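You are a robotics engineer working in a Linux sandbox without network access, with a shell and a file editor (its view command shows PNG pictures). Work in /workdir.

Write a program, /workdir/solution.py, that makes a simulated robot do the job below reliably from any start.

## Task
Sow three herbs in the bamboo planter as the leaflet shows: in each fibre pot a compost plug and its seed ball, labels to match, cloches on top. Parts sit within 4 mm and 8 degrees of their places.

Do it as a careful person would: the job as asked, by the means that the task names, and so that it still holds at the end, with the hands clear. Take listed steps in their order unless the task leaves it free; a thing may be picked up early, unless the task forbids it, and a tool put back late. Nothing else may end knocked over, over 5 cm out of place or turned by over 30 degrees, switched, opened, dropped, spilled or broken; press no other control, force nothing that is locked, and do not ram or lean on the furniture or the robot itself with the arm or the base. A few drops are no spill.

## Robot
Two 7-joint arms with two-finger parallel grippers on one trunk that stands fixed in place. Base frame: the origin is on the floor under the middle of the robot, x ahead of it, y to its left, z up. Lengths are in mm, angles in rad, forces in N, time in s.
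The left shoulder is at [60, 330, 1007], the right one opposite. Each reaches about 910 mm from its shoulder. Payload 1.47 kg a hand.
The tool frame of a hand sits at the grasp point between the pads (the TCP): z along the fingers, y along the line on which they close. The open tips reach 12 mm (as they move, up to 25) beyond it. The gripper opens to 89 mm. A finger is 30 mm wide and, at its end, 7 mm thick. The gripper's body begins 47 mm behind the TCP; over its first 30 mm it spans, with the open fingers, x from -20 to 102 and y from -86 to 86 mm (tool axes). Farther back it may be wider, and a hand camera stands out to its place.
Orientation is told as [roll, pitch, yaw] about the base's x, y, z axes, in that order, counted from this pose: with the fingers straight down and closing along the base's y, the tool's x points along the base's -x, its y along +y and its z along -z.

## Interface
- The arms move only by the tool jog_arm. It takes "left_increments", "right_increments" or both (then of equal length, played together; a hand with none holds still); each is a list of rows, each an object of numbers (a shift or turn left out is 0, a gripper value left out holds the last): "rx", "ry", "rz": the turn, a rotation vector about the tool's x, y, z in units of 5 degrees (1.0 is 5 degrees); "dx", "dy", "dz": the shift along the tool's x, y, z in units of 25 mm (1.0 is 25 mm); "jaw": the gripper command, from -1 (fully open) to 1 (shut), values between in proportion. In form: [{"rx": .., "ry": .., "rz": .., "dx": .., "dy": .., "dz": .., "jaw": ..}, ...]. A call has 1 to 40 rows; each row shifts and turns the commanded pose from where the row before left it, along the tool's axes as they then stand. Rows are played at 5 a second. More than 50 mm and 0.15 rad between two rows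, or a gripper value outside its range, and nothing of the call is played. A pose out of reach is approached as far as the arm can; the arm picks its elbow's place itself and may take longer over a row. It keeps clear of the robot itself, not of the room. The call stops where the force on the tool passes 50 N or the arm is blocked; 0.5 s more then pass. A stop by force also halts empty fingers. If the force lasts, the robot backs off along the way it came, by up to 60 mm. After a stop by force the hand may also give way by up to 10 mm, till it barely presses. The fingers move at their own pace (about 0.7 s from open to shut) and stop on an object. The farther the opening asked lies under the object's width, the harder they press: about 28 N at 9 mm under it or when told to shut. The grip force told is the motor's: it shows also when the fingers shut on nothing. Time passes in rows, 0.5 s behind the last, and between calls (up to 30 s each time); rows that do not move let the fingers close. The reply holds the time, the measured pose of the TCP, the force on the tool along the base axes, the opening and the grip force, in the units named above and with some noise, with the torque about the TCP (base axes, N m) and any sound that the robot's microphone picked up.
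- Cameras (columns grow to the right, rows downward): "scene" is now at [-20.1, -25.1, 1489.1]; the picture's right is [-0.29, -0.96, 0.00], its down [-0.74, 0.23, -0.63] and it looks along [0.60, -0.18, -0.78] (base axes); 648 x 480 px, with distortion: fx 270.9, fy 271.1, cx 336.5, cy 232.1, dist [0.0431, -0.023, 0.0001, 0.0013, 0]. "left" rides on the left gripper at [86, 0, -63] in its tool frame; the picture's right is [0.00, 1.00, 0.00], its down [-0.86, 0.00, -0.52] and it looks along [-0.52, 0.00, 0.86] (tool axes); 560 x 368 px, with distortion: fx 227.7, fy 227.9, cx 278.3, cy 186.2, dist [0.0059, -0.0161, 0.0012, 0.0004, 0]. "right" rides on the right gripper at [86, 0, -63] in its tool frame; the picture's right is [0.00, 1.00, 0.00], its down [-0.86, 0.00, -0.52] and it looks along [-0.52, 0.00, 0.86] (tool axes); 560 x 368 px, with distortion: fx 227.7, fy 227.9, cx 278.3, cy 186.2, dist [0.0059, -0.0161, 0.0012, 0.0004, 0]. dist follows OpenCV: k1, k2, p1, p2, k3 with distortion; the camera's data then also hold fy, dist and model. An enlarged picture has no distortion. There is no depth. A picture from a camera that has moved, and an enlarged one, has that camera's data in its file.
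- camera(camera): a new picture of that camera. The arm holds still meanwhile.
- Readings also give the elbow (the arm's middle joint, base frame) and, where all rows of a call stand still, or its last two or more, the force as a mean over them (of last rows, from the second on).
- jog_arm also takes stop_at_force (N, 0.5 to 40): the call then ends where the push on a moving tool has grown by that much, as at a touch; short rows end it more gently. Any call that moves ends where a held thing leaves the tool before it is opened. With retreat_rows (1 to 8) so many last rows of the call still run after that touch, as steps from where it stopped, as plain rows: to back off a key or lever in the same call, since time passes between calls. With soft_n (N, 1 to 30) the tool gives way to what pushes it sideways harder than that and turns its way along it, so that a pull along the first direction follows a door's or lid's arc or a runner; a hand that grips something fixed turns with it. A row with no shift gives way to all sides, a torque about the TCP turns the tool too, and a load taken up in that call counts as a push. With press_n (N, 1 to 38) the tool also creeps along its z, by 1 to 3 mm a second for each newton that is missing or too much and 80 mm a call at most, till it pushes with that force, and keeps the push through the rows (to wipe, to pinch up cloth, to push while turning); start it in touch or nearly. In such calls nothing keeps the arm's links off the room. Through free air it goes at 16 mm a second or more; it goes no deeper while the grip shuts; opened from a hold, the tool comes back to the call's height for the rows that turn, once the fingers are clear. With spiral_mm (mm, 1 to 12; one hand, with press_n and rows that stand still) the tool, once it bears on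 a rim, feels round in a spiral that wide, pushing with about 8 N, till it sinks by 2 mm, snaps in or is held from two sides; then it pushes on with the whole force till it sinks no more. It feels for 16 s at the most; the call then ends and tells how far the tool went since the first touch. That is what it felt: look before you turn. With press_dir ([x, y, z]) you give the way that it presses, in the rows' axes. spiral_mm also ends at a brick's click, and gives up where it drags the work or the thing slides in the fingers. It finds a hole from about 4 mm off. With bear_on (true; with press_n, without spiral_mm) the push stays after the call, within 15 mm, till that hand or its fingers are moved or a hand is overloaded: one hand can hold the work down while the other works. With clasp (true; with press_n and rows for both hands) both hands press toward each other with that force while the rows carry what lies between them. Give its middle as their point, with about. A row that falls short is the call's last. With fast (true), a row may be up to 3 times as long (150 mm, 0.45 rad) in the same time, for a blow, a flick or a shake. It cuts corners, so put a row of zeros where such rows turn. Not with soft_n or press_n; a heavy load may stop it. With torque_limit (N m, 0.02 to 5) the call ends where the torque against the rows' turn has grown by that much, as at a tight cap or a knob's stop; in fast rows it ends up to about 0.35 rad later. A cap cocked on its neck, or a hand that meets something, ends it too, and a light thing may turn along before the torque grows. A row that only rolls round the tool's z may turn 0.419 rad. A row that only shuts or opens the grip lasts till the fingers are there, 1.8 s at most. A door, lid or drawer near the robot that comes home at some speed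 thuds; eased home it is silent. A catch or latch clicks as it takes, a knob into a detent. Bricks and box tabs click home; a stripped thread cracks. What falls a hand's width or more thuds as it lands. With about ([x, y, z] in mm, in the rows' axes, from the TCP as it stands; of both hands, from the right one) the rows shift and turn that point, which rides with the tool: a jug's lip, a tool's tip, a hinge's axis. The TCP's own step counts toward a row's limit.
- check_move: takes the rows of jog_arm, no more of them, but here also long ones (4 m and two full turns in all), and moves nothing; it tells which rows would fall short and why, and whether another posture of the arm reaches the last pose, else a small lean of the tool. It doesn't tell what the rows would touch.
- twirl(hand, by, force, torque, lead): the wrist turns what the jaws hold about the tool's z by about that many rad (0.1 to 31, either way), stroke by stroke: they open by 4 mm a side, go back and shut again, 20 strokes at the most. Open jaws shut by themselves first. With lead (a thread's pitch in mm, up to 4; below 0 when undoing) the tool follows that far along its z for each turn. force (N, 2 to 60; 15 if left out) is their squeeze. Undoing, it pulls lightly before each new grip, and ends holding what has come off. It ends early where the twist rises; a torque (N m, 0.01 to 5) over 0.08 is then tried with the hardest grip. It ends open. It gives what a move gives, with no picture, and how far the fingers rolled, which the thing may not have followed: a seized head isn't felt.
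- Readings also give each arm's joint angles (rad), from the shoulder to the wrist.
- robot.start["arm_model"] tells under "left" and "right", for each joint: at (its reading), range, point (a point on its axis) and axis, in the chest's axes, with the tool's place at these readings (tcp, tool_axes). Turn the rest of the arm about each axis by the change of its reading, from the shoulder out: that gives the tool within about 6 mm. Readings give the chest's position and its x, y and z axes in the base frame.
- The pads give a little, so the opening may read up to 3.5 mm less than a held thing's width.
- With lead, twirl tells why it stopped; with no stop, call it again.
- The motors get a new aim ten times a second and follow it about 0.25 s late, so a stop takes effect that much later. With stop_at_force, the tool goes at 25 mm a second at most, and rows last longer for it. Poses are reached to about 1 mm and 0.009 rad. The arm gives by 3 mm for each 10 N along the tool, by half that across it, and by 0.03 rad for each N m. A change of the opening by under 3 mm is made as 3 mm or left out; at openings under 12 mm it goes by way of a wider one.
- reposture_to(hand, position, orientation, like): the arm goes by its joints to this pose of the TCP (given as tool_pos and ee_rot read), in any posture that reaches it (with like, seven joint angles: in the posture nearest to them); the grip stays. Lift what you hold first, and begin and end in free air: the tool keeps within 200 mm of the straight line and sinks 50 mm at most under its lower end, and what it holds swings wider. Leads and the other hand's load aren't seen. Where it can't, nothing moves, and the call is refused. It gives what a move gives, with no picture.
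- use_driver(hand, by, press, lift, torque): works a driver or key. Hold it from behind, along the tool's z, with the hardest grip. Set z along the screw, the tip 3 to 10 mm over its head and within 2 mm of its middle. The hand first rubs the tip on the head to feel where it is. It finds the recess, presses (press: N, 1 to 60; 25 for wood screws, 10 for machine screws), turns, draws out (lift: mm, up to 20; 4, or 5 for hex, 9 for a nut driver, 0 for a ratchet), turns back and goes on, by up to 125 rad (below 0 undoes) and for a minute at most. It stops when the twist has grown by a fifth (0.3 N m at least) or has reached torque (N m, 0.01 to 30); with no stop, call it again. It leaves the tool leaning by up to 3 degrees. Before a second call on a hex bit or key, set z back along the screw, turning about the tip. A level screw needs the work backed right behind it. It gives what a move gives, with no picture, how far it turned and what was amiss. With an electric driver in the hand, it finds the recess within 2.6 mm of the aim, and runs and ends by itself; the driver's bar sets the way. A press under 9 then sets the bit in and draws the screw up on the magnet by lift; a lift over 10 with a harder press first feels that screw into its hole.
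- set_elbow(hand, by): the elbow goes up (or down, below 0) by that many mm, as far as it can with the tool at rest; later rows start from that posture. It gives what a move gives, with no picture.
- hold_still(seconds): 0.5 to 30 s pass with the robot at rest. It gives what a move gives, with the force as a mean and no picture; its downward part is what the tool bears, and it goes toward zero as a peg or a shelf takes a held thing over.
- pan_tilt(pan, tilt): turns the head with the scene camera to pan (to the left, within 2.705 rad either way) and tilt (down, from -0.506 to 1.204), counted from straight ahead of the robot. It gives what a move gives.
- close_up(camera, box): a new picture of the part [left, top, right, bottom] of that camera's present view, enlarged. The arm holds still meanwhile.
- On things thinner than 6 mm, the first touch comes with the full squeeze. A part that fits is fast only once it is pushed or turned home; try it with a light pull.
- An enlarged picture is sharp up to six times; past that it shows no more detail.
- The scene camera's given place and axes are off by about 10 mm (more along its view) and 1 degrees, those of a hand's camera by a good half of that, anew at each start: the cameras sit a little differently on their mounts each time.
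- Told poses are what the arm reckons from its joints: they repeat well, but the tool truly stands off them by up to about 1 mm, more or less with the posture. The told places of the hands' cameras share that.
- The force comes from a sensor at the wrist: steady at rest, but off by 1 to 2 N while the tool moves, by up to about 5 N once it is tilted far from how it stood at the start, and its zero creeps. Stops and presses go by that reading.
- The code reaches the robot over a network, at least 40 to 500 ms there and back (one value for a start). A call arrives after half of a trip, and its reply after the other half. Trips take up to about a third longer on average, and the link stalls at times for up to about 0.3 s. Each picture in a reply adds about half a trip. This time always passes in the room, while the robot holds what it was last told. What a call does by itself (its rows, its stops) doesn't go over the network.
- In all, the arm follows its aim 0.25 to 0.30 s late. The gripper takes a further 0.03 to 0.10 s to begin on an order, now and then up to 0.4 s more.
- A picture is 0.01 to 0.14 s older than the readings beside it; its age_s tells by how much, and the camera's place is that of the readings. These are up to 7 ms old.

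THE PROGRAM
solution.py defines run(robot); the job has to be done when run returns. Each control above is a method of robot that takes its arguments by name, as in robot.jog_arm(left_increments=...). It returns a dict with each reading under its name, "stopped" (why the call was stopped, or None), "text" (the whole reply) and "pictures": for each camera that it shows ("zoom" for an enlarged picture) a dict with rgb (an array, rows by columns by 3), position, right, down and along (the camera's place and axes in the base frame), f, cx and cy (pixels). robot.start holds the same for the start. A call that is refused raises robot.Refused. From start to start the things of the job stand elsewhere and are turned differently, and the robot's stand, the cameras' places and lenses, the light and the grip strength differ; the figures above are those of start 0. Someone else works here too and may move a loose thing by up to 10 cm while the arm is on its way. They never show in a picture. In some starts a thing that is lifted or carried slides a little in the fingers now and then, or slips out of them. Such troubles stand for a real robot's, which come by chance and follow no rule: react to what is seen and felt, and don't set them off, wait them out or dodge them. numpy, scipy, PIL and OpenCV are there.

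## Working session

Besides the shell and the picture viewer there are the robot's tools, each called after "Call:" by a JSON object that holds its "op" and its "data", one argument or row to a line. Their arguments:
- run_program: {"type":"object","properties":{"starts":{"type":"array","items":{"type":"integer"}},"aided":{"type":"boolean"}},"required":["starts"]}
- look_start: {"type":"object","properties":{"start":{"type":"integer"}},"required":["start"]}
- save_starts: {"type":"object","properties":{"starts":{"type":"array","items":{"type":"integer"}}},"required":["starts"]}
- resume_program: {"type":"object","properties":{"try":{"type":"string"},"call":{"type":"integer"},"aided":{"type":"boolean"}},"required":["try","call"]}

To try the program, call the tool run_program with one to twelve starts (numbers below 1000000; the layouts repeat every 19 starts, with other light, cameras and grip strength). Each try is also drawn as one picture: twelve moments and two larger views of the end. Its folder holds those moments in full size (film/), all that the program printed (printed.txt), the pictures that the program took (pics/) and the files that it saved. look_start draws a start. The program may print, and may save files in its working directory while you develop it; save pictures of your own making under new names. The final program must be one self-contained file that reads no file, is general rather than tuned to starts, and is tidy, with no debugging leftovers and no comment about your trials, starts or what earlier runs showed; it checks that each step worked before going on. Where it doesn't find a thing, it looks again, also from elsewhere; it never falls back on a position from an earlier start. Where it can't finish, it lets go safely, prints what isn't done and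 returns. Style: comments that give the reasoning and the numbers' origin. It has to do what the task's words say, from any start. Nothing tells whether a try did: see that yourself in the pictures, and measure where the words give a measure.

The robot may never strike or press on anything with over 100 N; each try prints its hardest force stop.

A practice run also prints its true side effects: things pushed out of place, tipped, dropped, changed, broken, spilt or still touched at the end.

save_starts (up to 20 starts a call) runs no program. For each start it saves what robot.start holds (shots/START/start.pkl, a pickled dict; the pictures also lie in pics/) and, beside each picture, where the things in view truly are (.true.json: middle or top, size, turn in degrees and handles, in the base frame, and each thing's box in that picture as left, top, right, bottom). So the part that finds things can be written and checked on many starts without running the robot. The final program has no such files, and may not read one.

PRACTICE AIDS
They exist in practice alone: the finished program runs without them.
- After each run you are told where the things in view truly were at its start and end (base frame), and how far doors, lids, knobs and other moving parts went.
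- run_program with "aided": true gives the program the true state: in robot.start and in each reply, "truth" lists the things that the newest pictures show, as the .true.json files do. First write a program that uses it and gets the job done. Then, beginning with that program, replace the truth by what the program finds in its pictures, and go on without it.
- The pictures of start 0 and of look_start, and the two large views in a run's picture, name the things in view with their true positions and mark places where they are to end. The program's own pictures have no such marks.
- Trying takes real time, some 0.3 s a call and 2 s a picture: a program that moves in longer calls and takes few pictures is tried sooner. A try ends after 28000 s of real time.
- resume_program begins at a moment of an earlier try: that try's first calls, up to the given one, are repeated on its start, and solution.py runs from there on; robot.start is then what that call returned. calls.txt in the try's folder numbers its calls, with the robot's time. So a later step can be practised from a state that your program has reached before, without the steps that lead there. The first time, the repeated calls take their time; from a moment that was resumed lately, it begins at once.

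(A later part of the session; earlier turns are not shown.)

```bash
cd /workdir && ls && wc -l src/*.py && cat src/a_head.py src/b_view.py
```

```text
aided1.py
aided2.py
base.py
build.sh
cal.pkl
debug.py
dl.py
ds.py
dv.py
exp.sh
lay.py
lib.py
m0.png
m1.png
m2.png
meas.py
mkstate.py
mont.py
pics
rs.sh
runs
shots
show.py
solution.py
src
src_v1
src_v2
start0
t_cal.py
t_find.py
t_geo.py
t_head.py
t_head2.py
t_hold.py
t_lab.py
t_leaf.py
t_rel.py
t_shape.py
t_slot.py
t_x.py
x_drag.py
x_drop.py
x_reach.py
x_sab.py
x_tmp.py
  214 src/a_head.py
  368 src/b_view.py
  265 src/c_parts.py
  139 src/d_arm.py
  637 src/e_job.py
 1623 total
"""Sow three herbs in the bamboo planter, in the leaflet's order: pots, compost plugs,
seed balls, labels, cloches.

The right arm does the work and the left one is parked.  The head camera gives a first
survey.  The hand camera, calibrated on the planter, measures each part just before it is
gripped, again in the hand over its place, and once more after it has been let go.
Lengths are in mm, forces in N, headings and pitches in degrees, in the base frame.
"""
import copy
import functools
import itertools
from dataclasses import dataclass, field

import cv2
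import numpy as np
from scipy.ndimage import map_coordinates, maximum_filter
from scipy.optimize import least_squares
from scipy.spatial.transform import Rotation

UP = np.array([0.0, 0.0, 1.0])

# The planter in its own frame: origin in the middle of its top, x along it from the first
# herb to the last, y towards the label slots.  Sizes are taken from enlarged pictures.
PLANTER_HALF = np.array([138.0, 58.15])
PLANTER_HEIGHT = 34.0
STATIONS = (-88.0, 0.0, 88.0)
WELL_Y, WELL_RADIUS = -10.8, 25.6
SLOT_Y, SLOT_HALF = 46.15, np.array([8.8, 1.8])
BLOCK_HALF, BLOCK_HEIGHT = np.array([75.0, 15.0]), 30.0  # the block that holds the labels
TABLE_Z = 740.0  # for the head camera's survey; the hand camera then measures it

# The leaflet's board, 428 x 303 and leaning back by 31 degrees, from the middle of its foot.
LEAFLET = np.array([[-214.0, 0, 0], [214.0, 0, 0], [214.0, 156.0, 260.0], [-214.0, 156.0, 260.0]])


# ---------------------------------------------------------------------------- geometry

def turn(axis, degrees):
    return Rotation.from_euler(axis, degrees, degrees=True).as_matrix()


def unit(v):
    return v / np.linalg.norm(v, axis=-1, keepdims=True)


def wrap(degrees):
    return (degrees + 180.0) % 360.0 - 180.0


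def bearing(v):
    return float(np.degrees(np.arctan2(v[1], v[0])))


@dataclass
class Pose:
    """A place and a set of axes (the columns of R)."""
    p: np.ndarray
    R: np.ndarray = field(default_factory=lambda: np.eye(3))

    def __call__(self, points):
        return np.asarray(points, float) @ self.R.T + self.p

    def __matmul__(self, other):
        return Pose(self(other.p), self.R @ other.R)

    def inverse(self):
        return Pose(-self.R.T @ self.p, self.R.T)

    def shifted(self, by):
        return Pose(self.p + np.asarray(by, float), self.R)

    def nudged(self, step, pivot=(0.0, 0.0, 0.0)):
        """Shifted by step[:3] and turned by step[3:] (degrees) about a point of its own."""
        spin = Rotation.from_rotvec(step[3:], degrees=True).as_matrix()
        centre = self(pivot)
        return Pose(centre + step[:3] + spin @ (self.p - centre), spin @ self.R)

    @property
    def yaw(self):
        return bearing(self.R[:, 0])

    @property
    def tilt(self):
        return float(np.degrees(np.arccos(np.clip(self.R[2, 2], -1.0, 1.0))))


def upright(x, y, z, yaw=0.0):
    return Pose(np.array([x, y, z], float), turn("z", yaw))


def circle(radius, z, count=48, centre=(0.0, 0.0)):
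    a = np.linspace(0.0, 2 * np.pi, count, endpoint=False)
    return np.column_stack([centre[0] + radius * np.cos(a), centre[1] + radius * np.sin(a),
                            np.full(count, float(z))])


def lathe(*rings):
    """Points of a round body, from (radius, height) pairs."""
    return np.vstack([circle(radius, z) for radius, z in rings])


def rectangle(half, z=0.0, centre=(0.0, 0.0)):
    signs = np.array([[-1, -1], [1, -1], [1, 1], [-1, 1]])
    return np.column_stack([signs * half + centre, np.full(4, float(z))])


def box_corners(low, high):
    return np.array([[x, y, z] for x in (low[0], high[0]) for y in (low[1], high[1])
                     for z in (low[2], high[2])], float)


def trace(loop, spacing):
    """Evenly spread points on a closed polygon, and the direction of travel at each."""
    sides = np.roll(loop, -1, axis=0) - loop
    ends = np.cumsum(np.linalg.norm(sides, axis=1))
    count = max(8, int(ends[-1] / spacing))
    along = (np.arange(count) + 0.5) * ends[-1] / count
    side = np.searchsorted(ends, along)
    ahead = unit(sides[side])
    return loop[side] + sides[side] - ahead * (ends[side] - along)[:, None], ahead


# ---------------------------------------------------------------------------- the hand

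FULL_OPENING = 89.0
SHOULDER = np.array([60.0, -330.0, 1007.0])
FINGERS_DOWN = np.diag([-1.0, 1.0, -1.0])


def hand_axes(heading, pitch):
    """Fingers down, then leant by pitch towards the camera's side.  At heading 0 the
    camera is on the robot's side of the hand."""
    return turn("z", heading) @ turn("y", pitch) @ FINGERS_DOWN


def fingertip(opening):
    """How far the tips reach beyond the TCP: they swing on 55 mm links, from 12 mm when
    wide open to 25 mm at an opening of 18 mm."""
    return np.sqrt(55.0 ** 2 - (opening / 2 - 9.0) ** 2) - 30.0


def hand_boxes(opening):
    """The hand as boxes (low corner, high corner) in the tool frame; the first six are the
    fingers and their links.  Measured on pictures of the hand from the side."""
    tip, half = fingertip(opening), opening / 2
    elbow = 58.0 + 0.32 * opening
    boxes = []
    for near, far, wide, top, bottom in ((half, half + 7.0, 15.0, tip - 42.0, tip),
                                         (half, half + 14.0, 15.0, tip - 47.0, tip - 14.0),
                                         (half, elbow, 18.0, -90.0, tip - 45.0)):
        boxes.append(((-wide, near, top), (wide, far, bottom)))
        boxes.append(((-wide, -far, top), (wide, -near, bottom)))
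    boxes.append(((-22.0, -52.0, -77.0), (22.0, 52.0, -47.0)))     # body
    boxes.append(((-40.0, -52.0, -160.0), (40.0, 52.0, -77.0)))
    boxes.append(((20.0, -18.0, -110.0), (103.0, 18.0, -47.0)))    # camera and bracket
    boxes.append(((-52.0, -52.0, -290.0), (52.0, 52.0, -160.0)))   # wrist
    return boxes


def clearance(tool, boxes, points):
    """The least distance from boxes that ride with the tool to any of the points."""
    local = tool.inverse()(points)[:, None]
    low, high = np.array(boxes).transpose(1, 0, 2)
    return float(np.linalg.norm(np.maximum(np.maximum(low - local, local - high), 0), axis=2).min())


def lowest(tool, boxes):
    return min(tool(box_corners(*box))[:, 2].min() for box in boxes)


@dataclass
class Stance:
    """A pose of the hand with its fingers closing along a level line."""
    p: np.ndarray
    heading: float
    pitch: float = 0.0

    def __post_init__(self):
        # The last joint cannot swing the camera past the side of the shoulder.  Counting
        # headings from there makes each turn take the way round that is open.
        self.outward = bearing(self.p - SHOULDER)
        self.heading = self.outward + (self.heading - self.outward) % 360.0

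    @classmethod
    def of(cls, pose):
        return cls(pose.p, bearing(pose.R[:, 1]) - 90.0,
                   float(np.degrees(np.arctan2(pose.R[2, 0], -pose.R[2, 2]))))

    @property
    def pose(self):
        return Pose(self.p, hand_axes(self.heading, self.pitch))

    def raised(self, by):
        return Stance(self.p + by * UP, self.heading, self.pitch)

    def aside(self, by):
        return Stance(self.pose([0.0, by, 0.0]), self.heading, self.pitch)

    def spare_reach(self):
        """How much farther the arm could stretch.  From the arm's model: 649 mm from the
        shoulder to a wrist joint that lies 247 mm behind the TCP and 76 mm off its axis."""
        if abs(self.heading - self.outward - 180.0) > 150.0:
            return -np.inf
        axis = self.pose.R[:, 2]
        wrist = self.p - 247.0 * axis - SHOULDER
        along = wrist @ axis
        return 649.0 - np.hypot(along, np.linalg.norm(wrist - along * axis) - 76.0)

    def steps_to(self, goal, pace):
        """Stances on the straight way, at most pace mm and 7 degrees apart."""
        shift, swing, tip = goal.p - self.p, goal.heading - self.heading, goal.pitch - self.pitch
        count = int(max(np.linalg.norm(shift) / pace, np.hypot(swing, tip) / 7.0)) + 1
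        return [Stance(self.p + t * shift, self.heading + t * swing, self.pitch + t * tip)
                for t in np.arange(1, count + 1) / count]


# ---------------------------------------------------------------------------- pictures

class View:
    """A picture together with its camera."""

    def __init__(self, picture, mount=None, gains=1.0):
        self.rgb = picture["rgb"].astype(np.float32) * np.asarray(gains, np.float32)
        axes = np.column_stack([picture["right"], picture["down"], picture["along"]])
        self.told = Pose(np.array(picture["position"], float),
                         Rotation.from_matrix(axes).as_matrix())
        self.camera = self.told if mount is None else self.told @ mount
        self.focal = np.array([picture["f"], picture.get("fy", picture["f"])], float)
        self.centre = np.array([picture["cx"], picture["cy"]], float)
        self.distortion = np.array(picture.get("dist", np.zeros(5)), float)
        self.size = np.array(self.rgb.shape[1::-1])
        self.free = np.ones(self.rgb.shape[:2], np.float32)  # 0 where something hides the view
        self.maps = {}

    def rebalance(self, gains):
        self.rgb, self.maps = self.rgb * np.asarray(gains, np.float32), {}

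    def project(self, points):
        local = (np.asarray(points, float) - self.camera.p) @ self.camera.R
        depth = np.maximum(local[..., 2], 1.0)
        x, y = local[..., 0] / depth, local[..., 1] / depth
        k1, k2, p1, p2, k3 = self.distortion
        r2 = np.minimum(x * x + y * y, 2.5)  # the lens model holds only inside the picture
        k = 1 + r2 * (k1 + r2 * (k2 + r2 * k3))
        return self.centre + self.focal * np.stack(
            [x * k + 2 * p1 * x * y + p2 * (r2 + 2 * x * x),
             y * k + p1 * (r2 + 2 * y * y) + 2 * p2 * x * y], axis=-1)

    def scale(self, point):
        """Pixels to the millimetre at that point."""
        return self.focal[0] / max((point - self.camera.p) @ self.camera.R[:, 2], 20.0)

    def hide(self, points, margin=2.0):
        """Rule out the part of the picture that a convex body covers, margin mm wider."""
        local = (points - self.camera.p) @ self.camera.R
        if local[:, 2].min() < 5.0:
            return
        hull = cv2.convexHull(np.clip(self.project(points), -2e4, 2e4).round().astype(np.int32))
        cv2.fillConvexPoly(self.free, hull, 0.0)
        if margin > 0:
            width = max(1, int(2 * margin * self.scale(points.mean(axis=0))))
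            cv2.polylines(self.free, [hull], True, 0.0, width)

    def without(self, bodies):
        """The same picture with those bodies ruled out as well."""
        view = copy.copy(self)
        view.free = self.free.copy()
        for points in bodies:
            view.hide(points)
        return view

    def map(self, feature):
        if feature not in self.maps:
            self.maps[feature] = feature(cv2.GaussianBlur(self.rgb, (0, 0), 0.7))
        return self.maps[feature]

    @staticmethod
    def sample(image, pixels):
        """The image at those pixels, 0 outside it."""
        at = [pixels[..., 1], pixels[..., 0]]
        if image.ndim == 2:
            return map_coordinates(image, at, order=1)
        return np.stack([map_coordinates(image[..., c], at, order=1)
                         for c in range(image.shape[2])], axis=-1)

    def sees(self, points):
        return self.sample(self.free, self.project(points)) > 0.99

    def plan(self, image, middle, half, cell):
        """The image redrawn on the level square round middle, and the place of each cell."""
        steps = np.arange(-half, half + cell / 2, cell)
        x, y = np.meshgrid(steps, steps)
        places = middle + np.stack([x, y, np.zeros_like(x)], axis=-1)
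        pixels = np.clip(self.project(places), -1e4, 1e4).astype(np.float32)
        return cv2.remap(image, pixels[..., 0], pixels[..., 1], cv2.INTER_LINEAR), places


# Feature maps: each is high on its part and low round it.  All but the first are ratios or
# logarithms, so that shade and exposure drop out.  The constants keep the grain of dark
# areas down.

def ratio(rgb, a, b):
    return (rgb[..., a] - rgb[..., b]) / (rgb[..., a] + rgb[..., b] + 12.0)


def bamboo(rgb):
    return (rgb[..., 0] - rgb[..., 2]) / 120.0


def tan(rgb):
    """A pot is brighter than what lies round it in some channel, or warmer in colour."""
    return np.dstack([np.log(rgb + 10.0), 1.5 * ratio(rgb, 0, 2)])


def paper(rgb):
    return np.log(rgb.min(axis=2) + 10.0)


def light(rgb):
    return np.log(rgb.mean(axis=2) + 10.0)


def dark(rgb):
    return -light(rgb)


def glass(rgb):
    return ratio(rgb, 2, 0)


def fibre(rgb):
    """The pots' tan lies between the table's grey (ratio 0.1) and the bamboo (0.43)."""
    return -np.abs(ratio(rgb, 0, 2) - 0.29)


def red(rgb):
    return np.maximum(ratio(rgb, 0, 1) - 0.5 * np.abs(ratio(rgb, 1, 2)) - 0.05, 0)


def yellow(rgb):
    """Yellow paint has red and green nearly level (ratio 0.07); bamboo has 0.14 or more."""
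    return np.maximum(ratio(rgb, 1, 2) - 2.0 * np.abs(ratio(rgb, 0, 1) - 0.05) - 0.1, 0)


def blue(rgb):
    return np.maximum(glass(rgb) + 0.1, 0)


def green(rgb):
    return np.maximum(np.minimum(ratio(rgb, 1, 0), ratio(rgb, 1, 2)), 0)


@functools.cache
def unprinted(colour):
    """That colour's map with a label's lettering filled in; its strokes are under 9 px wide."""
    stamp = cv2.getStructuringElement(cv2.MORPH_ELLIPSE, (11, 11))
    return lambda rgb: cv2.morphologyEx(colour(rgb), cv2.MORPH_CLOSE, stamp)


HERBS = (red, yellow, blue)  # basil, dill, parsley: the leaflet's order from left to right


# ---------------------------------------------------------------------------- outlines

@dataclass
class Edge:
    """Points of a part's outline, in the part's frame.  Seen from the camera, the side that
    is high in the feature map lies to the left of the direction of travel."""
    points: np.ndarray
    ahead: np.ndarray
    feature: object
    contrast: float  # the least step in the map that counts as this edge

    def where(self, keep):
        return Edge(self.points[keep], self.ahead[keep], self.feature, self.contrast)


def silhouette(view, pose, body, feature, contrast, spacing=2.0, behind=None):
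    """The outline of a convex body, without what the convex body "behind" covers."""
    def hull(points):
        return cv2.convexHull(view.project(pose(points)).astype(np.float32), clockwise=True,
                              returnPoints=False).ravel()

    edge = Edge(*trace(body[hull(body)], spacing), feature, contrast)
    if behind is None:
        return edge
    cover = view.project(pose(behind[hull(behind)])).astype(np.float32)
    return edge.where(np.array([cv2.pointPolygonTest(cover, tuple(pixel), False) < 0
                                for pixel in view.project(pose(edge.points))]))


@dataclass
class Fit:
    pose: Pose
    match: float  # share of the outline in view that was found where the pose puts it
    seen: float   # share of the outline that is in view


def search_edge(view, edge, pose, reach):
    """Look across the outline, reach mm to either side, for the step that belongs to it."""
    points = pose(edge.points)
    pixels = view.project(points)
    ahead = view.project(points + 0.1 * edge.ahead @ pose.R.T) - pixels
    outward = unit(np.column_stack([-ahead[:, 1], ahead[:, 0]]) + 1e-12)
    scale = view.scale(points.mean(axis=0))
    span = max(reach * scale, 2.0)
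    pace = max(0.5, span / 24)
    gap = int(round(max(1.5, 0.3 * scale) / pace)) or 1
    count = int(span / pace) + gap + 1
    offsets = np.arange(-count, count + 1) * pace
    lines = pixels[:, None] + offsets[:, None] * outward[:, None]
    profile = view.sample(view.map(edge.feature), lines)
    drop = profile[:, :-2 * gap] - profile[:, 2 * gap:]
    if drop.ndim == 3:
        drop = drop.max(axis=2)
    free = view.sample(view.free, lines) > 0.99
    drop *= free[:, :-2 * gap] & free[:, 2 * gap:]
    offsets = offsets[gap:-gap]
    peak = (drop[:, 1:-1] >= drop[:, :-2]) & (drop[:, 1:-1] >= drop[:, 2:])
    # Of several steps prefer the near one, so that a neighbour's edge does not capture it.
    merit = peak * np.minimum(drop[:, 1:-1], 4 * edge.contrast) \
        * np.exp(-0.7 * (offsets[1:-1] / span) ** 2)
    best = merit.argmax(axis=1) + 1
    rows = np.arange(len(best))
    before, at, after = (drop[rows, best + k] for k in (-1, 0, 1))
    fine = 0.5 * (before - after) / np.minimum(before - 2 * at + after, -1e-6)
    found = pixels + (offsets[best] + np.clip(fine, -1, 1) * pace)[:, None] * outward
    seen = free[:, count - gap] & free[:, count + gap]
    return found, outward / scale, seen & (at > edge.contrast) & (merit.max(axis=1) > 0), seen


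def fit_outline(views, outline, start, moves, reaches, slack=0.8, pivot=(0.0, 0.0, 0.0)):
    """Move a part until its outline lies on the edges in the pictures.

    outline(view, pose) lists the part's edges.  The rows of moves are the shifts and turns
    that are allowed (see Pose.nudged), each as large as it is expected to be at most.
    The search narrows through reaches; an edge within slack mm counts as a match.
    """
    moves = np.asarray(moves, float)
    amounts = np.zeros(len(moves))
    for reach in reaches:
        pose = start.nudged(amounts @ moves, pivot)
        edges = [(view, edge) for view in views for edge in outline(view, pose) if len(edge.points)]
        if not edges:
            return Fit(pose, 0.0, 0.0)
        found, normals, good, seen = (np.concatenate(column) for column in zip(
            *[search_edge(view, edge, pose, reach) for view, edge in edges]))
        if good.sum() < 6:
            return Fit(pose, 0.0, float(seen.mean()))

        def misses(values):
            moved = start.nudged(values @ moves, pivot)
            pixels = np.vstack([view.project(moved(edge.points)) for view, edge in edges])
            return ((pixels - found) * normals).sum(axis=1)[good]

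        for spread in (0.6, 0.3, 0.15):  # Gauss-Newton, trusting outliers less each time
            miss = misses(amounts)
            slopes = np.column_stack([(misses(amounts + 1e-4 * e) - miss) / 1e-4
                                      for e in np.eye(len(moves))])
            weights = 1.0 / (1.0 + (miss / max(spread * reach, 0.3 * slack)) ** 2) ** 2
            weighted = slopes.T * weights
            amounts = amounts - np.linalg.solve(weighted @ slopes + np.eye(len(moves)),
                                                weighted @ miss + amounts)
    slack = max(slack, 1.1 / views[0].scale(start.p))  # never finer than a pixel
    match = (np.abs(misses(amounts)) < slack).sum() / max(seen.sum(), 1)
    return Fit(start.nudged(amounts @ moves, pivot), float(match), float(seen.mean()))


def freedom(x=0.0, y=0.0, z=0.0, lean=0.0, yaw=0.0):
    """Moves for fit_outline along and about the base's axes."""
    sizes = np.array([x, y, z, lean, lean, yaw])
    return np.diag(sizes)[sizes > 0]


# ---------------------------------------------------------------------------- the planter

def planter_outline(empty_wells):
    border = Edge(*trace(rectangle(PLANTER_HALF), 4.0), bamboo, 0.10)
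    holes = [Edge(*trace(rectangle(SLOT_HALF, 0, (x, SLOT_Y))[::-1], 1.0), bamboo, 0.10)
             for x in STATIONS]
    if empty_wells:
        holes += [Edge(*trace(circle(WELL_RADIUS, 0, 96, (x, WELL_Y))[::-1], 3.0), bamboo, 0.10)
                  for x in STATIONS]

    def outline(view, pose):
        # A side that shows as a narrow strip would be taken for a part of the top.
        eye = pose.inverse()(view.camera.p)
        strip = ((eye - border.points) * np.cross(border.ahead, UP)).sum(axis=1) \
            * PLANTER_HEIGHT / eye[2]
        return [border.where((strip < 0.0) | (strip > 5.0))] + holes

    return outline


def find_planter(view, middle, half, empty_wells=True):
    """Search the level square round middle for the planter's top; its fit, or None."""
    cell = 4.0
    image, places = view.plan(np.clip(view.map(bamboo), 0, 1) * view.free, middle, half, cell)
    steps = np.arange(-44, 45) * cell
    x, y = np.meshgrid(steps, steps)
    guesses = []
    for yaw in range(0, 360, 5):
        local = np.stack([x, y, 0 * x], axis=-1) @ turn("z", yaw)
        outside = (np.abs(local[..., :2]) - PLANTER_HALF).max(axis=-1)
        top = outside < 0
        for station in STATIONS:
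            top &= np.hypot(local[..., 0] - station, local[..., 1] - WELL_Y) > WELL_RADIUS
        rest = ~top & (outside < 20.0)
        score = cv2.filter2D(image, -1, (top / top.sum() - rest / rest.sum()).astype(np.float32),
                             borderType=cv2.BORDER_CONSTANT)
        guesses.append((score.max(), upright(*places.reshape(-1, 3)[score.argmax()], yaw)))
    fits = []
    for _, guess in sorted(guesses, key=lambda g: -g[0])[:3]:
        for flip in (0.0, 180.0):  # only the slots and the wells' offset tell its front
            fits.append(fit_outline([view], planter_outline(empty_wells),
                                    upright(*guess.p, guess.yaw + flip),
                                    freedom(30, 30, 15, 2, 15), (14, 10, 6, 3, 1.5)))
    best = max(fits, key=lambda fit: fit.match)
    return best if best.match > 0.55 and best.seen > 0.4 else None


def white_balance(view, planter):
    """Gains that bring the bamboo to its usual colour, which takes out a camera's cast."""
    spots = planter([[x, y, 0] for x in np.arange(-130, 131, 5) for y in (-52, -44, 24, 32, 40)])
    colour = np.median(view.sample(view.rgb, view.project(spots[view.sees(spots)])), axis=0)
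    gains = np.array([190.0, 141.0, 73.0]) / colour
    return gains / gains[1]


def solve_mount(sightings):
    """How the hand camera really sits, from (told camera pose, planter as seen from that
    camera) pairs: the mount that makes all of them show one level planter.
    Returns the mount, the planter and each sighting's misfit."""
    corners = rectangle(PLANTER_HALF)
    first = sightings[0][0] @ sightings[0][1]

    def unpack(v):
        return Pose(v[:3], Rotation.from_rotvec(v[3:6], degrees=True).as_matrix()), upright(*v[6:])

    def misfits(v):
        mount, planter = unpack(v)
        return np.array([(told @ mount @ seen)(corners) - planter(corners)
                         for told, seen in sightings])

    # The mount is off by some 6 mm and 0.6 degrees, a told pose by some 0.6 mm.
    v = least_squares(lambda v: np.r_[misfits(v).ravel() / 0.6, v[:3] / 6.0, v[3:6] / 0.6],
                      np.r_[np.zeros(6), first.p, first.yaw], loss="soft_l1", f_scale=2.0).x
    return (*unpack(v), np.linalg.norm(misfits(v), axis=2).mean(axis=1))


def read_herbs(view, planter):
    """The herbs' colours from station to station, from the dots on the planter's front.
    None if this picture does not show them."""
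    x, z = np.meshgrid(np.arange(-44.0, 44.0), np.arange(-26.0, -8.0))
    amounts = np.zeros((3, 3))
    for i, station in enumerate(STATIONS):
        front = planter(np.stack([x + station, 0 * x - PLANTER_HALF[1], z], axis=-1))
        for j, colour in enumerate(HERBS):
            amounts[i, j] = (view.sample(view.map(colour), view.project(front)) > 0.2).sum()
    order = amounts.argmax(axis=0)
    if len(set(order)) < 3 or amounts.max(axis=0).min() < 40:  # a dot covers some 150 mm2
        return None
    return [HERBS[j] for j in np.argsort(order)]


def find_leaflet(view, planter):
    """The leaflet, which stands somewhere behind the planter and faces about the same way."""
    points, ahead = trace(LEAFLET, 25.0)
    inward = np.cross(unit(np.cross(*np.diff(LEAFLET[:3], axis=0))), ahead)
    image = cv2.GaussianBlur(cv2.dilate(view.map(paper), np.ones((3, 3))), (0, 0), 1.5)
    x, y = np.meshgrid(np.arange(-280, 281, 10), np.arange(40, 360, 10))
    feet = planter(np.stack([x, y, 0 * x - PLANTER_HEIGHT], axis=-1)).reshape(-1, 1, 3)
    guesses = []
    for yaw in planter.yaw + np.arange(-48, 49, 3):
        inside, outside = (view.sample(image, view.project(
            feet + (points + step * inward) @ turn("z", yaw).T)) for step in (9.0, -14.0))
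        score = np.clip(inside - outside, -0.3, 0.3).mean(axis=1)
        guesses.append((score.max(), upright(*feet[score.argmax(), 0], yaw)))
    border = [Edge(*trace(LEAFLET, 8.0), paper, 0.12)]
    fit = fit_outline([view], lambda view, pose: border, max(guesses, key=lambda g: g[0])[1],
                      freedom(20, 20, yaw=10), (20, 12, 6, 4), slack=4.0)
    return fit.pose if fit.match > 0.5 else None
```

```bash
cd /workdir && cat src/c_parts.py
```

```text
# ---------------------------------------------------------------------------- the parts

STRAIGHT = 8.0  # up to this tilt, the task counts a part as upright


class Part:
    """A part of the kit.  Its frame starts in the middle of its foot, with z up its axis.
    The shapes were fitted to enlarged pictures of the parts."""
    name = ""
    body = None       # points whose convex hull holds the part
    stand = 0.0       # height of its foot over the table, as the kit is laid out
    marks = ()        # (feature, height, inner and outer radius) of rings that stand out
    least_mark = 0.0  # how clearly they do so at the least
    least_match = 0.6
    sunk = 0.0        # so much of it, from the foot up, is out of sight now

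    lying = None  # its tilt when it lies on its side
    blot = None   # what stands out then: (feature, height on its axis, radius)
    hold = None   # where the pads meet it then: (height on its axis, mm aside, mm from the tips)

    seat = (WELL_Y, 0.0)  # y and z of its foot in the planter's frame, once in place
    buried = 0.0          # so much of it is out of sight there
    entry = 0.0           # from this height over the seat on, something surrounds it
    drop = 0.0            # it is let go this high over the seat
    holder = None         # the kind of part that takes it, if that is not the planter

    jaws = ()        # openings: to come down round it, to hold it, to let it go
    width = 0.0      # where it is gripped
    pinch = 0.0      # height of the fingertips on it
    room = 1.0       # how much lower a corner of pitched fingers may reach

    def __init__(self, colour=None, pose=None):
        self.colour, self.pose = colour, pose
        self.station = None  # index of the station that it sits at
        self.held = False

    def __str__(self):
        return f"{self.colour.__name__} {self.name}" if self.colour else self.name

    @property
    def height(self):
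        return self.body[:, 2].max()

    @property
    def middle(self):
        return self.pose([0.0, 0.0, self.height / 2])

    @property
    def fallen(self):
        return self.lying is not None and self.pose.tilt > STRAIGHT

    def laid(self, middle, direction, tilt):
        """Its pose round that middle, tilted towards that bearing."""
        axes = turn("z", direction) @ turn("y", tilt)
        return Pose(middle - self.height / 2 * axes[:, 2], axes)

    def edges(self, view, pose):
        raise NotImplementedError

    def outline(self, view, pose):
        return [edge.where(edge.points[:, 2] >= self.sunk) for edge in self.edges(view, pose)]

    def fit(self, views, start, moves, reach, pivot=None):
        """Fit it near start, searching reach mm wide at first and 1 mm at last."""
        reaches = np.geomspace(reach, 1.0, 2 + int(np.log2(reach) * 1.3))
        return fit_outline(views, self.outline, start, moves, reaches,
                           pivot=(0.0, 0.0, self.sunk if pivot is None else pivot))

    def locate(self, views, start, reach):
        """Fit it where it rests, at about the height and the tilt of start."""
        moves = freedom(10, 10, 3, 3, 10) if start.tilt > STRAIGHT else freedom(10, 10, 0.5)
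        return self.fit(views, start, moves, reach)

    def headings(self, pose):
        """Headings of the hand at which the fingers fit it."""
        if pose.tilt > STRAIGHT:
            return np.array([0.0, 180.0]) + bearing(pose.R[:, 2])
        return np.arange(0.0, 360.0, 15.0)

    def straightened(self):
        """Its pose once the fingers have closed on it, which takes out a slight lean."""
        if self.pose.tilt > STRAIGHT:
            return self.pose
        return upright(*self.pose([0.0, 0.0, self.pinch]) - self.pinch * UP, self.pose.yaw)

    def grip(self, pitch):
        """Its pose in the tool frame when it is taken upright at that pitch.  Its axis runs
        through the middle of the fingertips, or nearer to their low corner if that would
        reach too deep."""
        aside = np.sign(pitch) * min(0.0, self.room / (abs(np.sin(np.radians(pitch))) + 1e-6) - 15)
        axes = hand_axes(0.0, pitch).T
        return Pose(np.array([aside, 0.0, fingertip(self.width)]) - self.pinch * axes[:, 2], axes)

    def righting_grip(self, pitch):
        """The same for a part that is taken fallen and stands upright at that pitch."""
        height, aside, depth = self.hold
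        point = np.array([np.sign(pitch) * aside, 0.0, fingertip(self.width) - depth])
        axes = hand_axes(0.0, pitch).T
        return Pose(point - height * axes[:, 2], axes)


class Pot(Part):
    name = "fibre pot"
    wall, rim = lathe((19.8, 0), (28.8, 56)), lathe((31.7, 57.4), (31.2, 59.0))
    body = np.vstack([wall, rim])
    marks, least_mark = ((light, 58.5, 29.0, 32.0),), 0.10
    lying, blot, hold = 79.0, (fibre, 34.0, 26.0), (50.0, 0.0, 12.0)
    seat, buried, entry = (WELL_Y, -26.0), 34.0, 26.0
    # The rim gives 1.3 mm to the newton and cracks at 47 mm.  This holds it at 51 mm with 8 N.
    jaws, width, pinch, room = (78.0, 48.5, 70.0), 51.0, 35.0, 4.0

    def edges(self, view, pose):
        oval = np.array([1.0, self.width / 62.0 if self.held else 1.0, 1.0])
        wall, rim = self.wall * oval, self.rim * oval
        lip = Edge(*trace(circle(29.5, 59.0, 96)[::-1] * oval, 2.0), tan, 0.2)
        eye = pose.inverse()(view.camera.p)
        # The lip shows against the shaded inside only on the camera's side.
        return [silhouette(view, pose, rim, tan, 0.12, behind=wall),
                silhouette(view, pose, wall, tan, 0.10, behind=rim),
                lip.where((lip.points[:, :2] @ eye[:2] > 0) & (eye[2] > self.height))]


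class Plug(Part):
    name = "compost plug"
    body = lathe((15.1, 0), (22.5, 40.8), (21.0, 43))
    marks, least_mark = ((dark, 26.0, 0.0, 22.0),), 0.35
    lying, blot, hold = 80.0, (dark, 24.0, 19.0), (38.0, 0.0, 10.0)
    # The fingers do not fit into the pot beside it: they stop 2 mm over the rim.
    seat, buried, entry, drop = (WELL_Y, -23.0), 36.0, 55.0, 24.0
    holder = Pot
    jaws, width, pinch = (60.0, 40.0, 52.0), 44.0, 34.0

    def edges(self, view, pose):
        eye = pose.inverse()(view.camera.p)
        shape = silhouette(view, pose, self.body, dark, 0.2)
        if self.sunk:  # in the pot, a black gap borders it on the camera's side
            shape = shape.where(shape.points[:, :2] @ eye[:2] < 0)
        hole = Edge(*trace(circle(10.4, 41.0, 96), 1.5), dark, 0.15)
        return [shape, hole] if eye[2] > 80.0 else [shape]


class Ball(Part):
    name = "seed ball"
    body = lathe(*[(9 * np.sin(a), 9 - 9 * np.cos(a)) for a in np.linspace(0.01, np.pi, 13)])
    stand, least_mark, least_match = 12.0, 0.15, 0.8
    # The fingers stop 1 mm over the plug, and the ball falls into its hollow.
    seat, buried, entry, drop = (WELL_Y, 8.0), 8.0, 24.0, 8.0
    holder = Plug
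    jaws, width, pinch = (34.0, 13.0, 24.0), 17.0, 5.0

    @property
    def marks(self):
        return ((self.colour, 9.0, 0.0, 9.0),)

    def edges(self, view, pose):
        return [silhouette(view, pose, self.body, self.colour, 0.05, 1.0)]


class Label(Part):
    name = "label"
    face = ([(8 * np.cos(a), 85 + 8 * np.sin(a)) for a in np.linspace(0, np.pi, 9)]
            + [(side, z) for side in (-8, 8) for z in (9, 35, 60)] + [(-2.5, 0), (2.5, 0)])
    body = np.array([[x, y, z] for x, z in face for y in (-1.1, 1.1)])
    stand, sunk, least_mark = 8.0, 22.0, 0.06  # in a block that is 30 mm high
    seat, buried, entry = (SLOT_Y, -26.0), 26.0, 26.0
    jaws, width, pinch, room = (20.0, 0.0, 16.0), 2.0, 73.0, 15.0

    @property
    def marks(self):
        return [(self.colour, z, 0.0, 4.0) for z in (30.0, 45.0, 70.0, 88.0)]

    def edges(self, view, pose):
        shown = np.maximum(self.body, [-np.inf, -np.inf, self.sunk])
        shape = silhouette(view, pose, shown, unprinted(self.colour), 0.04, 1.0)
        # Seen edge on, only its two short ends tell where it is along the line of sight.
        return [shape, shape.where(np.repeat(np.flatnonzero(abs(shape.ahead[:, 1]) > 0.8), 6))]

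    def locate(self, views, start, reach):
        return max((self.fit(views, upright(*start.p, yaw), freedom(10, 10, 0.5, 2, 20), reach)
                    for yaw in range(0, 180, 30)), key=lambda fit: fit.match)

    def headings(self, pose):
        return np.array([-90.0, 90.0]) + bearing(pose.R[:, 1])  # its faces are printed alike


class FlatLabel(Label):
    """A label that has fallen on its face.  The fingers can only get at its edges, with the
    corner that touches the table, so its y runs across its width."""
    body = Label.body @ turn("z", 90.0)
    stand, sunk, marks = 0.0, 0.0, ()
    lying, hold = 90.0, (80.0, 13.0, 2.0)
    seat, drop = (SLOT_Y, -26.0, 90.0), 8.0  # the drop keeps pitched fingers off the pot
    jaws, width = (28.0, 9.0, 24.0), 16.0
    locate = Part.locate

    @property
    def blot(self):
        return unprinted(self.colour), 85.0, 8.0


class Cloche(Part):
    name = "cloche"
    knob = lathe((8.8, 65.6), (8.8, 79.2), (7.8, 80))
    dome = lathe((39.1, 0), *[(37.7 * np.cos(a), 31.6 + 34.2 * np.sin(a))
                              for a in np.radians(np.arange(0, 80, 10))])
    body = np.vstack([knob, dome])
    marks, least_mark = ((green, 72.0, 0.0, 10.0),), 0.06
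    entry = 32.0
    jaws, width, pinch, room = (44.0, 10.0, 40.0), 17.0, 67.0, 1.0

    def edges(self, view, pose):
        return [silhouette(view, pose, self.knob, green, 0.05, 1.0),
                silhouette(view, pose, self.dome, glass, 0.025, 3.0, behind=self.knob)]


def find_marks(view, marks, least, middle, half):
    """The places in the level square round middle over which those marks stand out best."""
    if not marks:
        return []
    cell = max(half / 200.0, 1.0)
    score = 0.0
    for feature, z, inner, outer in marks:
        image, places = view.plan(view.map(feature), middle + z * UP, half, cell)
        free = view.plan(view.free, middle + z * UP, half, cell)[0]
        steps = np.arange(-int((outer + 8) / cell), int((outer + 8) / cell) + 1) * cell
        r = np.hypot(*np.meshgrid(steps, steps))
        means, shown = [], 1.0
        for area in ((r >= inner) & (r <= outer),
                     (np.abs(r - outer - 5) <= 3) | (np.abs(r - inner + 5) <= 3)):
            kernel = (area / area.sum()).astype(np.float32)
            share = cv2.filter2D(free, -1, kernel)
            means.append(cv2.filter2D(image * free, -1, kernel) / np.maximum(share, 0.01))
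            shown = shown * (share > 0.6)
        score = score + shown * (means[0] - means[1]) / len(marks)
    peaks = np.argwhere((score == maximum_filter(score, int(24 / cell))) & (score > least))
    return [np.r_[places[row, column, :2], middle[2]]
            for row, column in sorted(peaks, key=lambda peak: -score[tuple(peak)])[:8]]


def find_standing(view, part, middle, half):
    """Fits of parts like this one that stand in the level square round middle."""
    fits = [part.locate([view], upright(*place), 8.0)
            for place in find_marks(view, part.marks, part.least_mark, middle, half)]
    return [fit for fit in fits if fit.match > part.least_match and fit.seen > 0.5]


def find_stray(views, part, middle, half):
    """The same for a part that may also lean, lie on its side, or rest somewhat higher or
    lower than middle.  Pictures from two places tell its height."""
    starts = [part.locate(views[:1], upright(*place), 8.0).pose
              for place in find_marks(views[0], part.marks, part.least_mark, middle, half)]
    if part.lying:
        feature, along, radius = part.blot
        rise = 1.0 if isinstance(part, Label) else radius
        for place in find_marks(views[0], [(feature, rise, 0.0, radius)], 0.03, middle, half)[:4]:
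            # From one direction to the next, the foot moves by 20 mm.
            for direction in np.arange(0.0, 360.0, np.degrees(20.0 / along)):
                pose = part.laid(place + rise * UP, direction, part.lying)
                starts.append(pose.shifted((part.height / 2 - along) * pose.R[:, 2]))
    lean = 0.0 if isinstance(part, Ball) else 10.0
    fits = [part.fit(views, start, freedom(10, 10, 10, lean, 2 * lean), 12.0, part.height / 2)
            for start in starts]
    return [fit for fit in fits if fit.match > part.least_match and fit.seen > 0.5]
```

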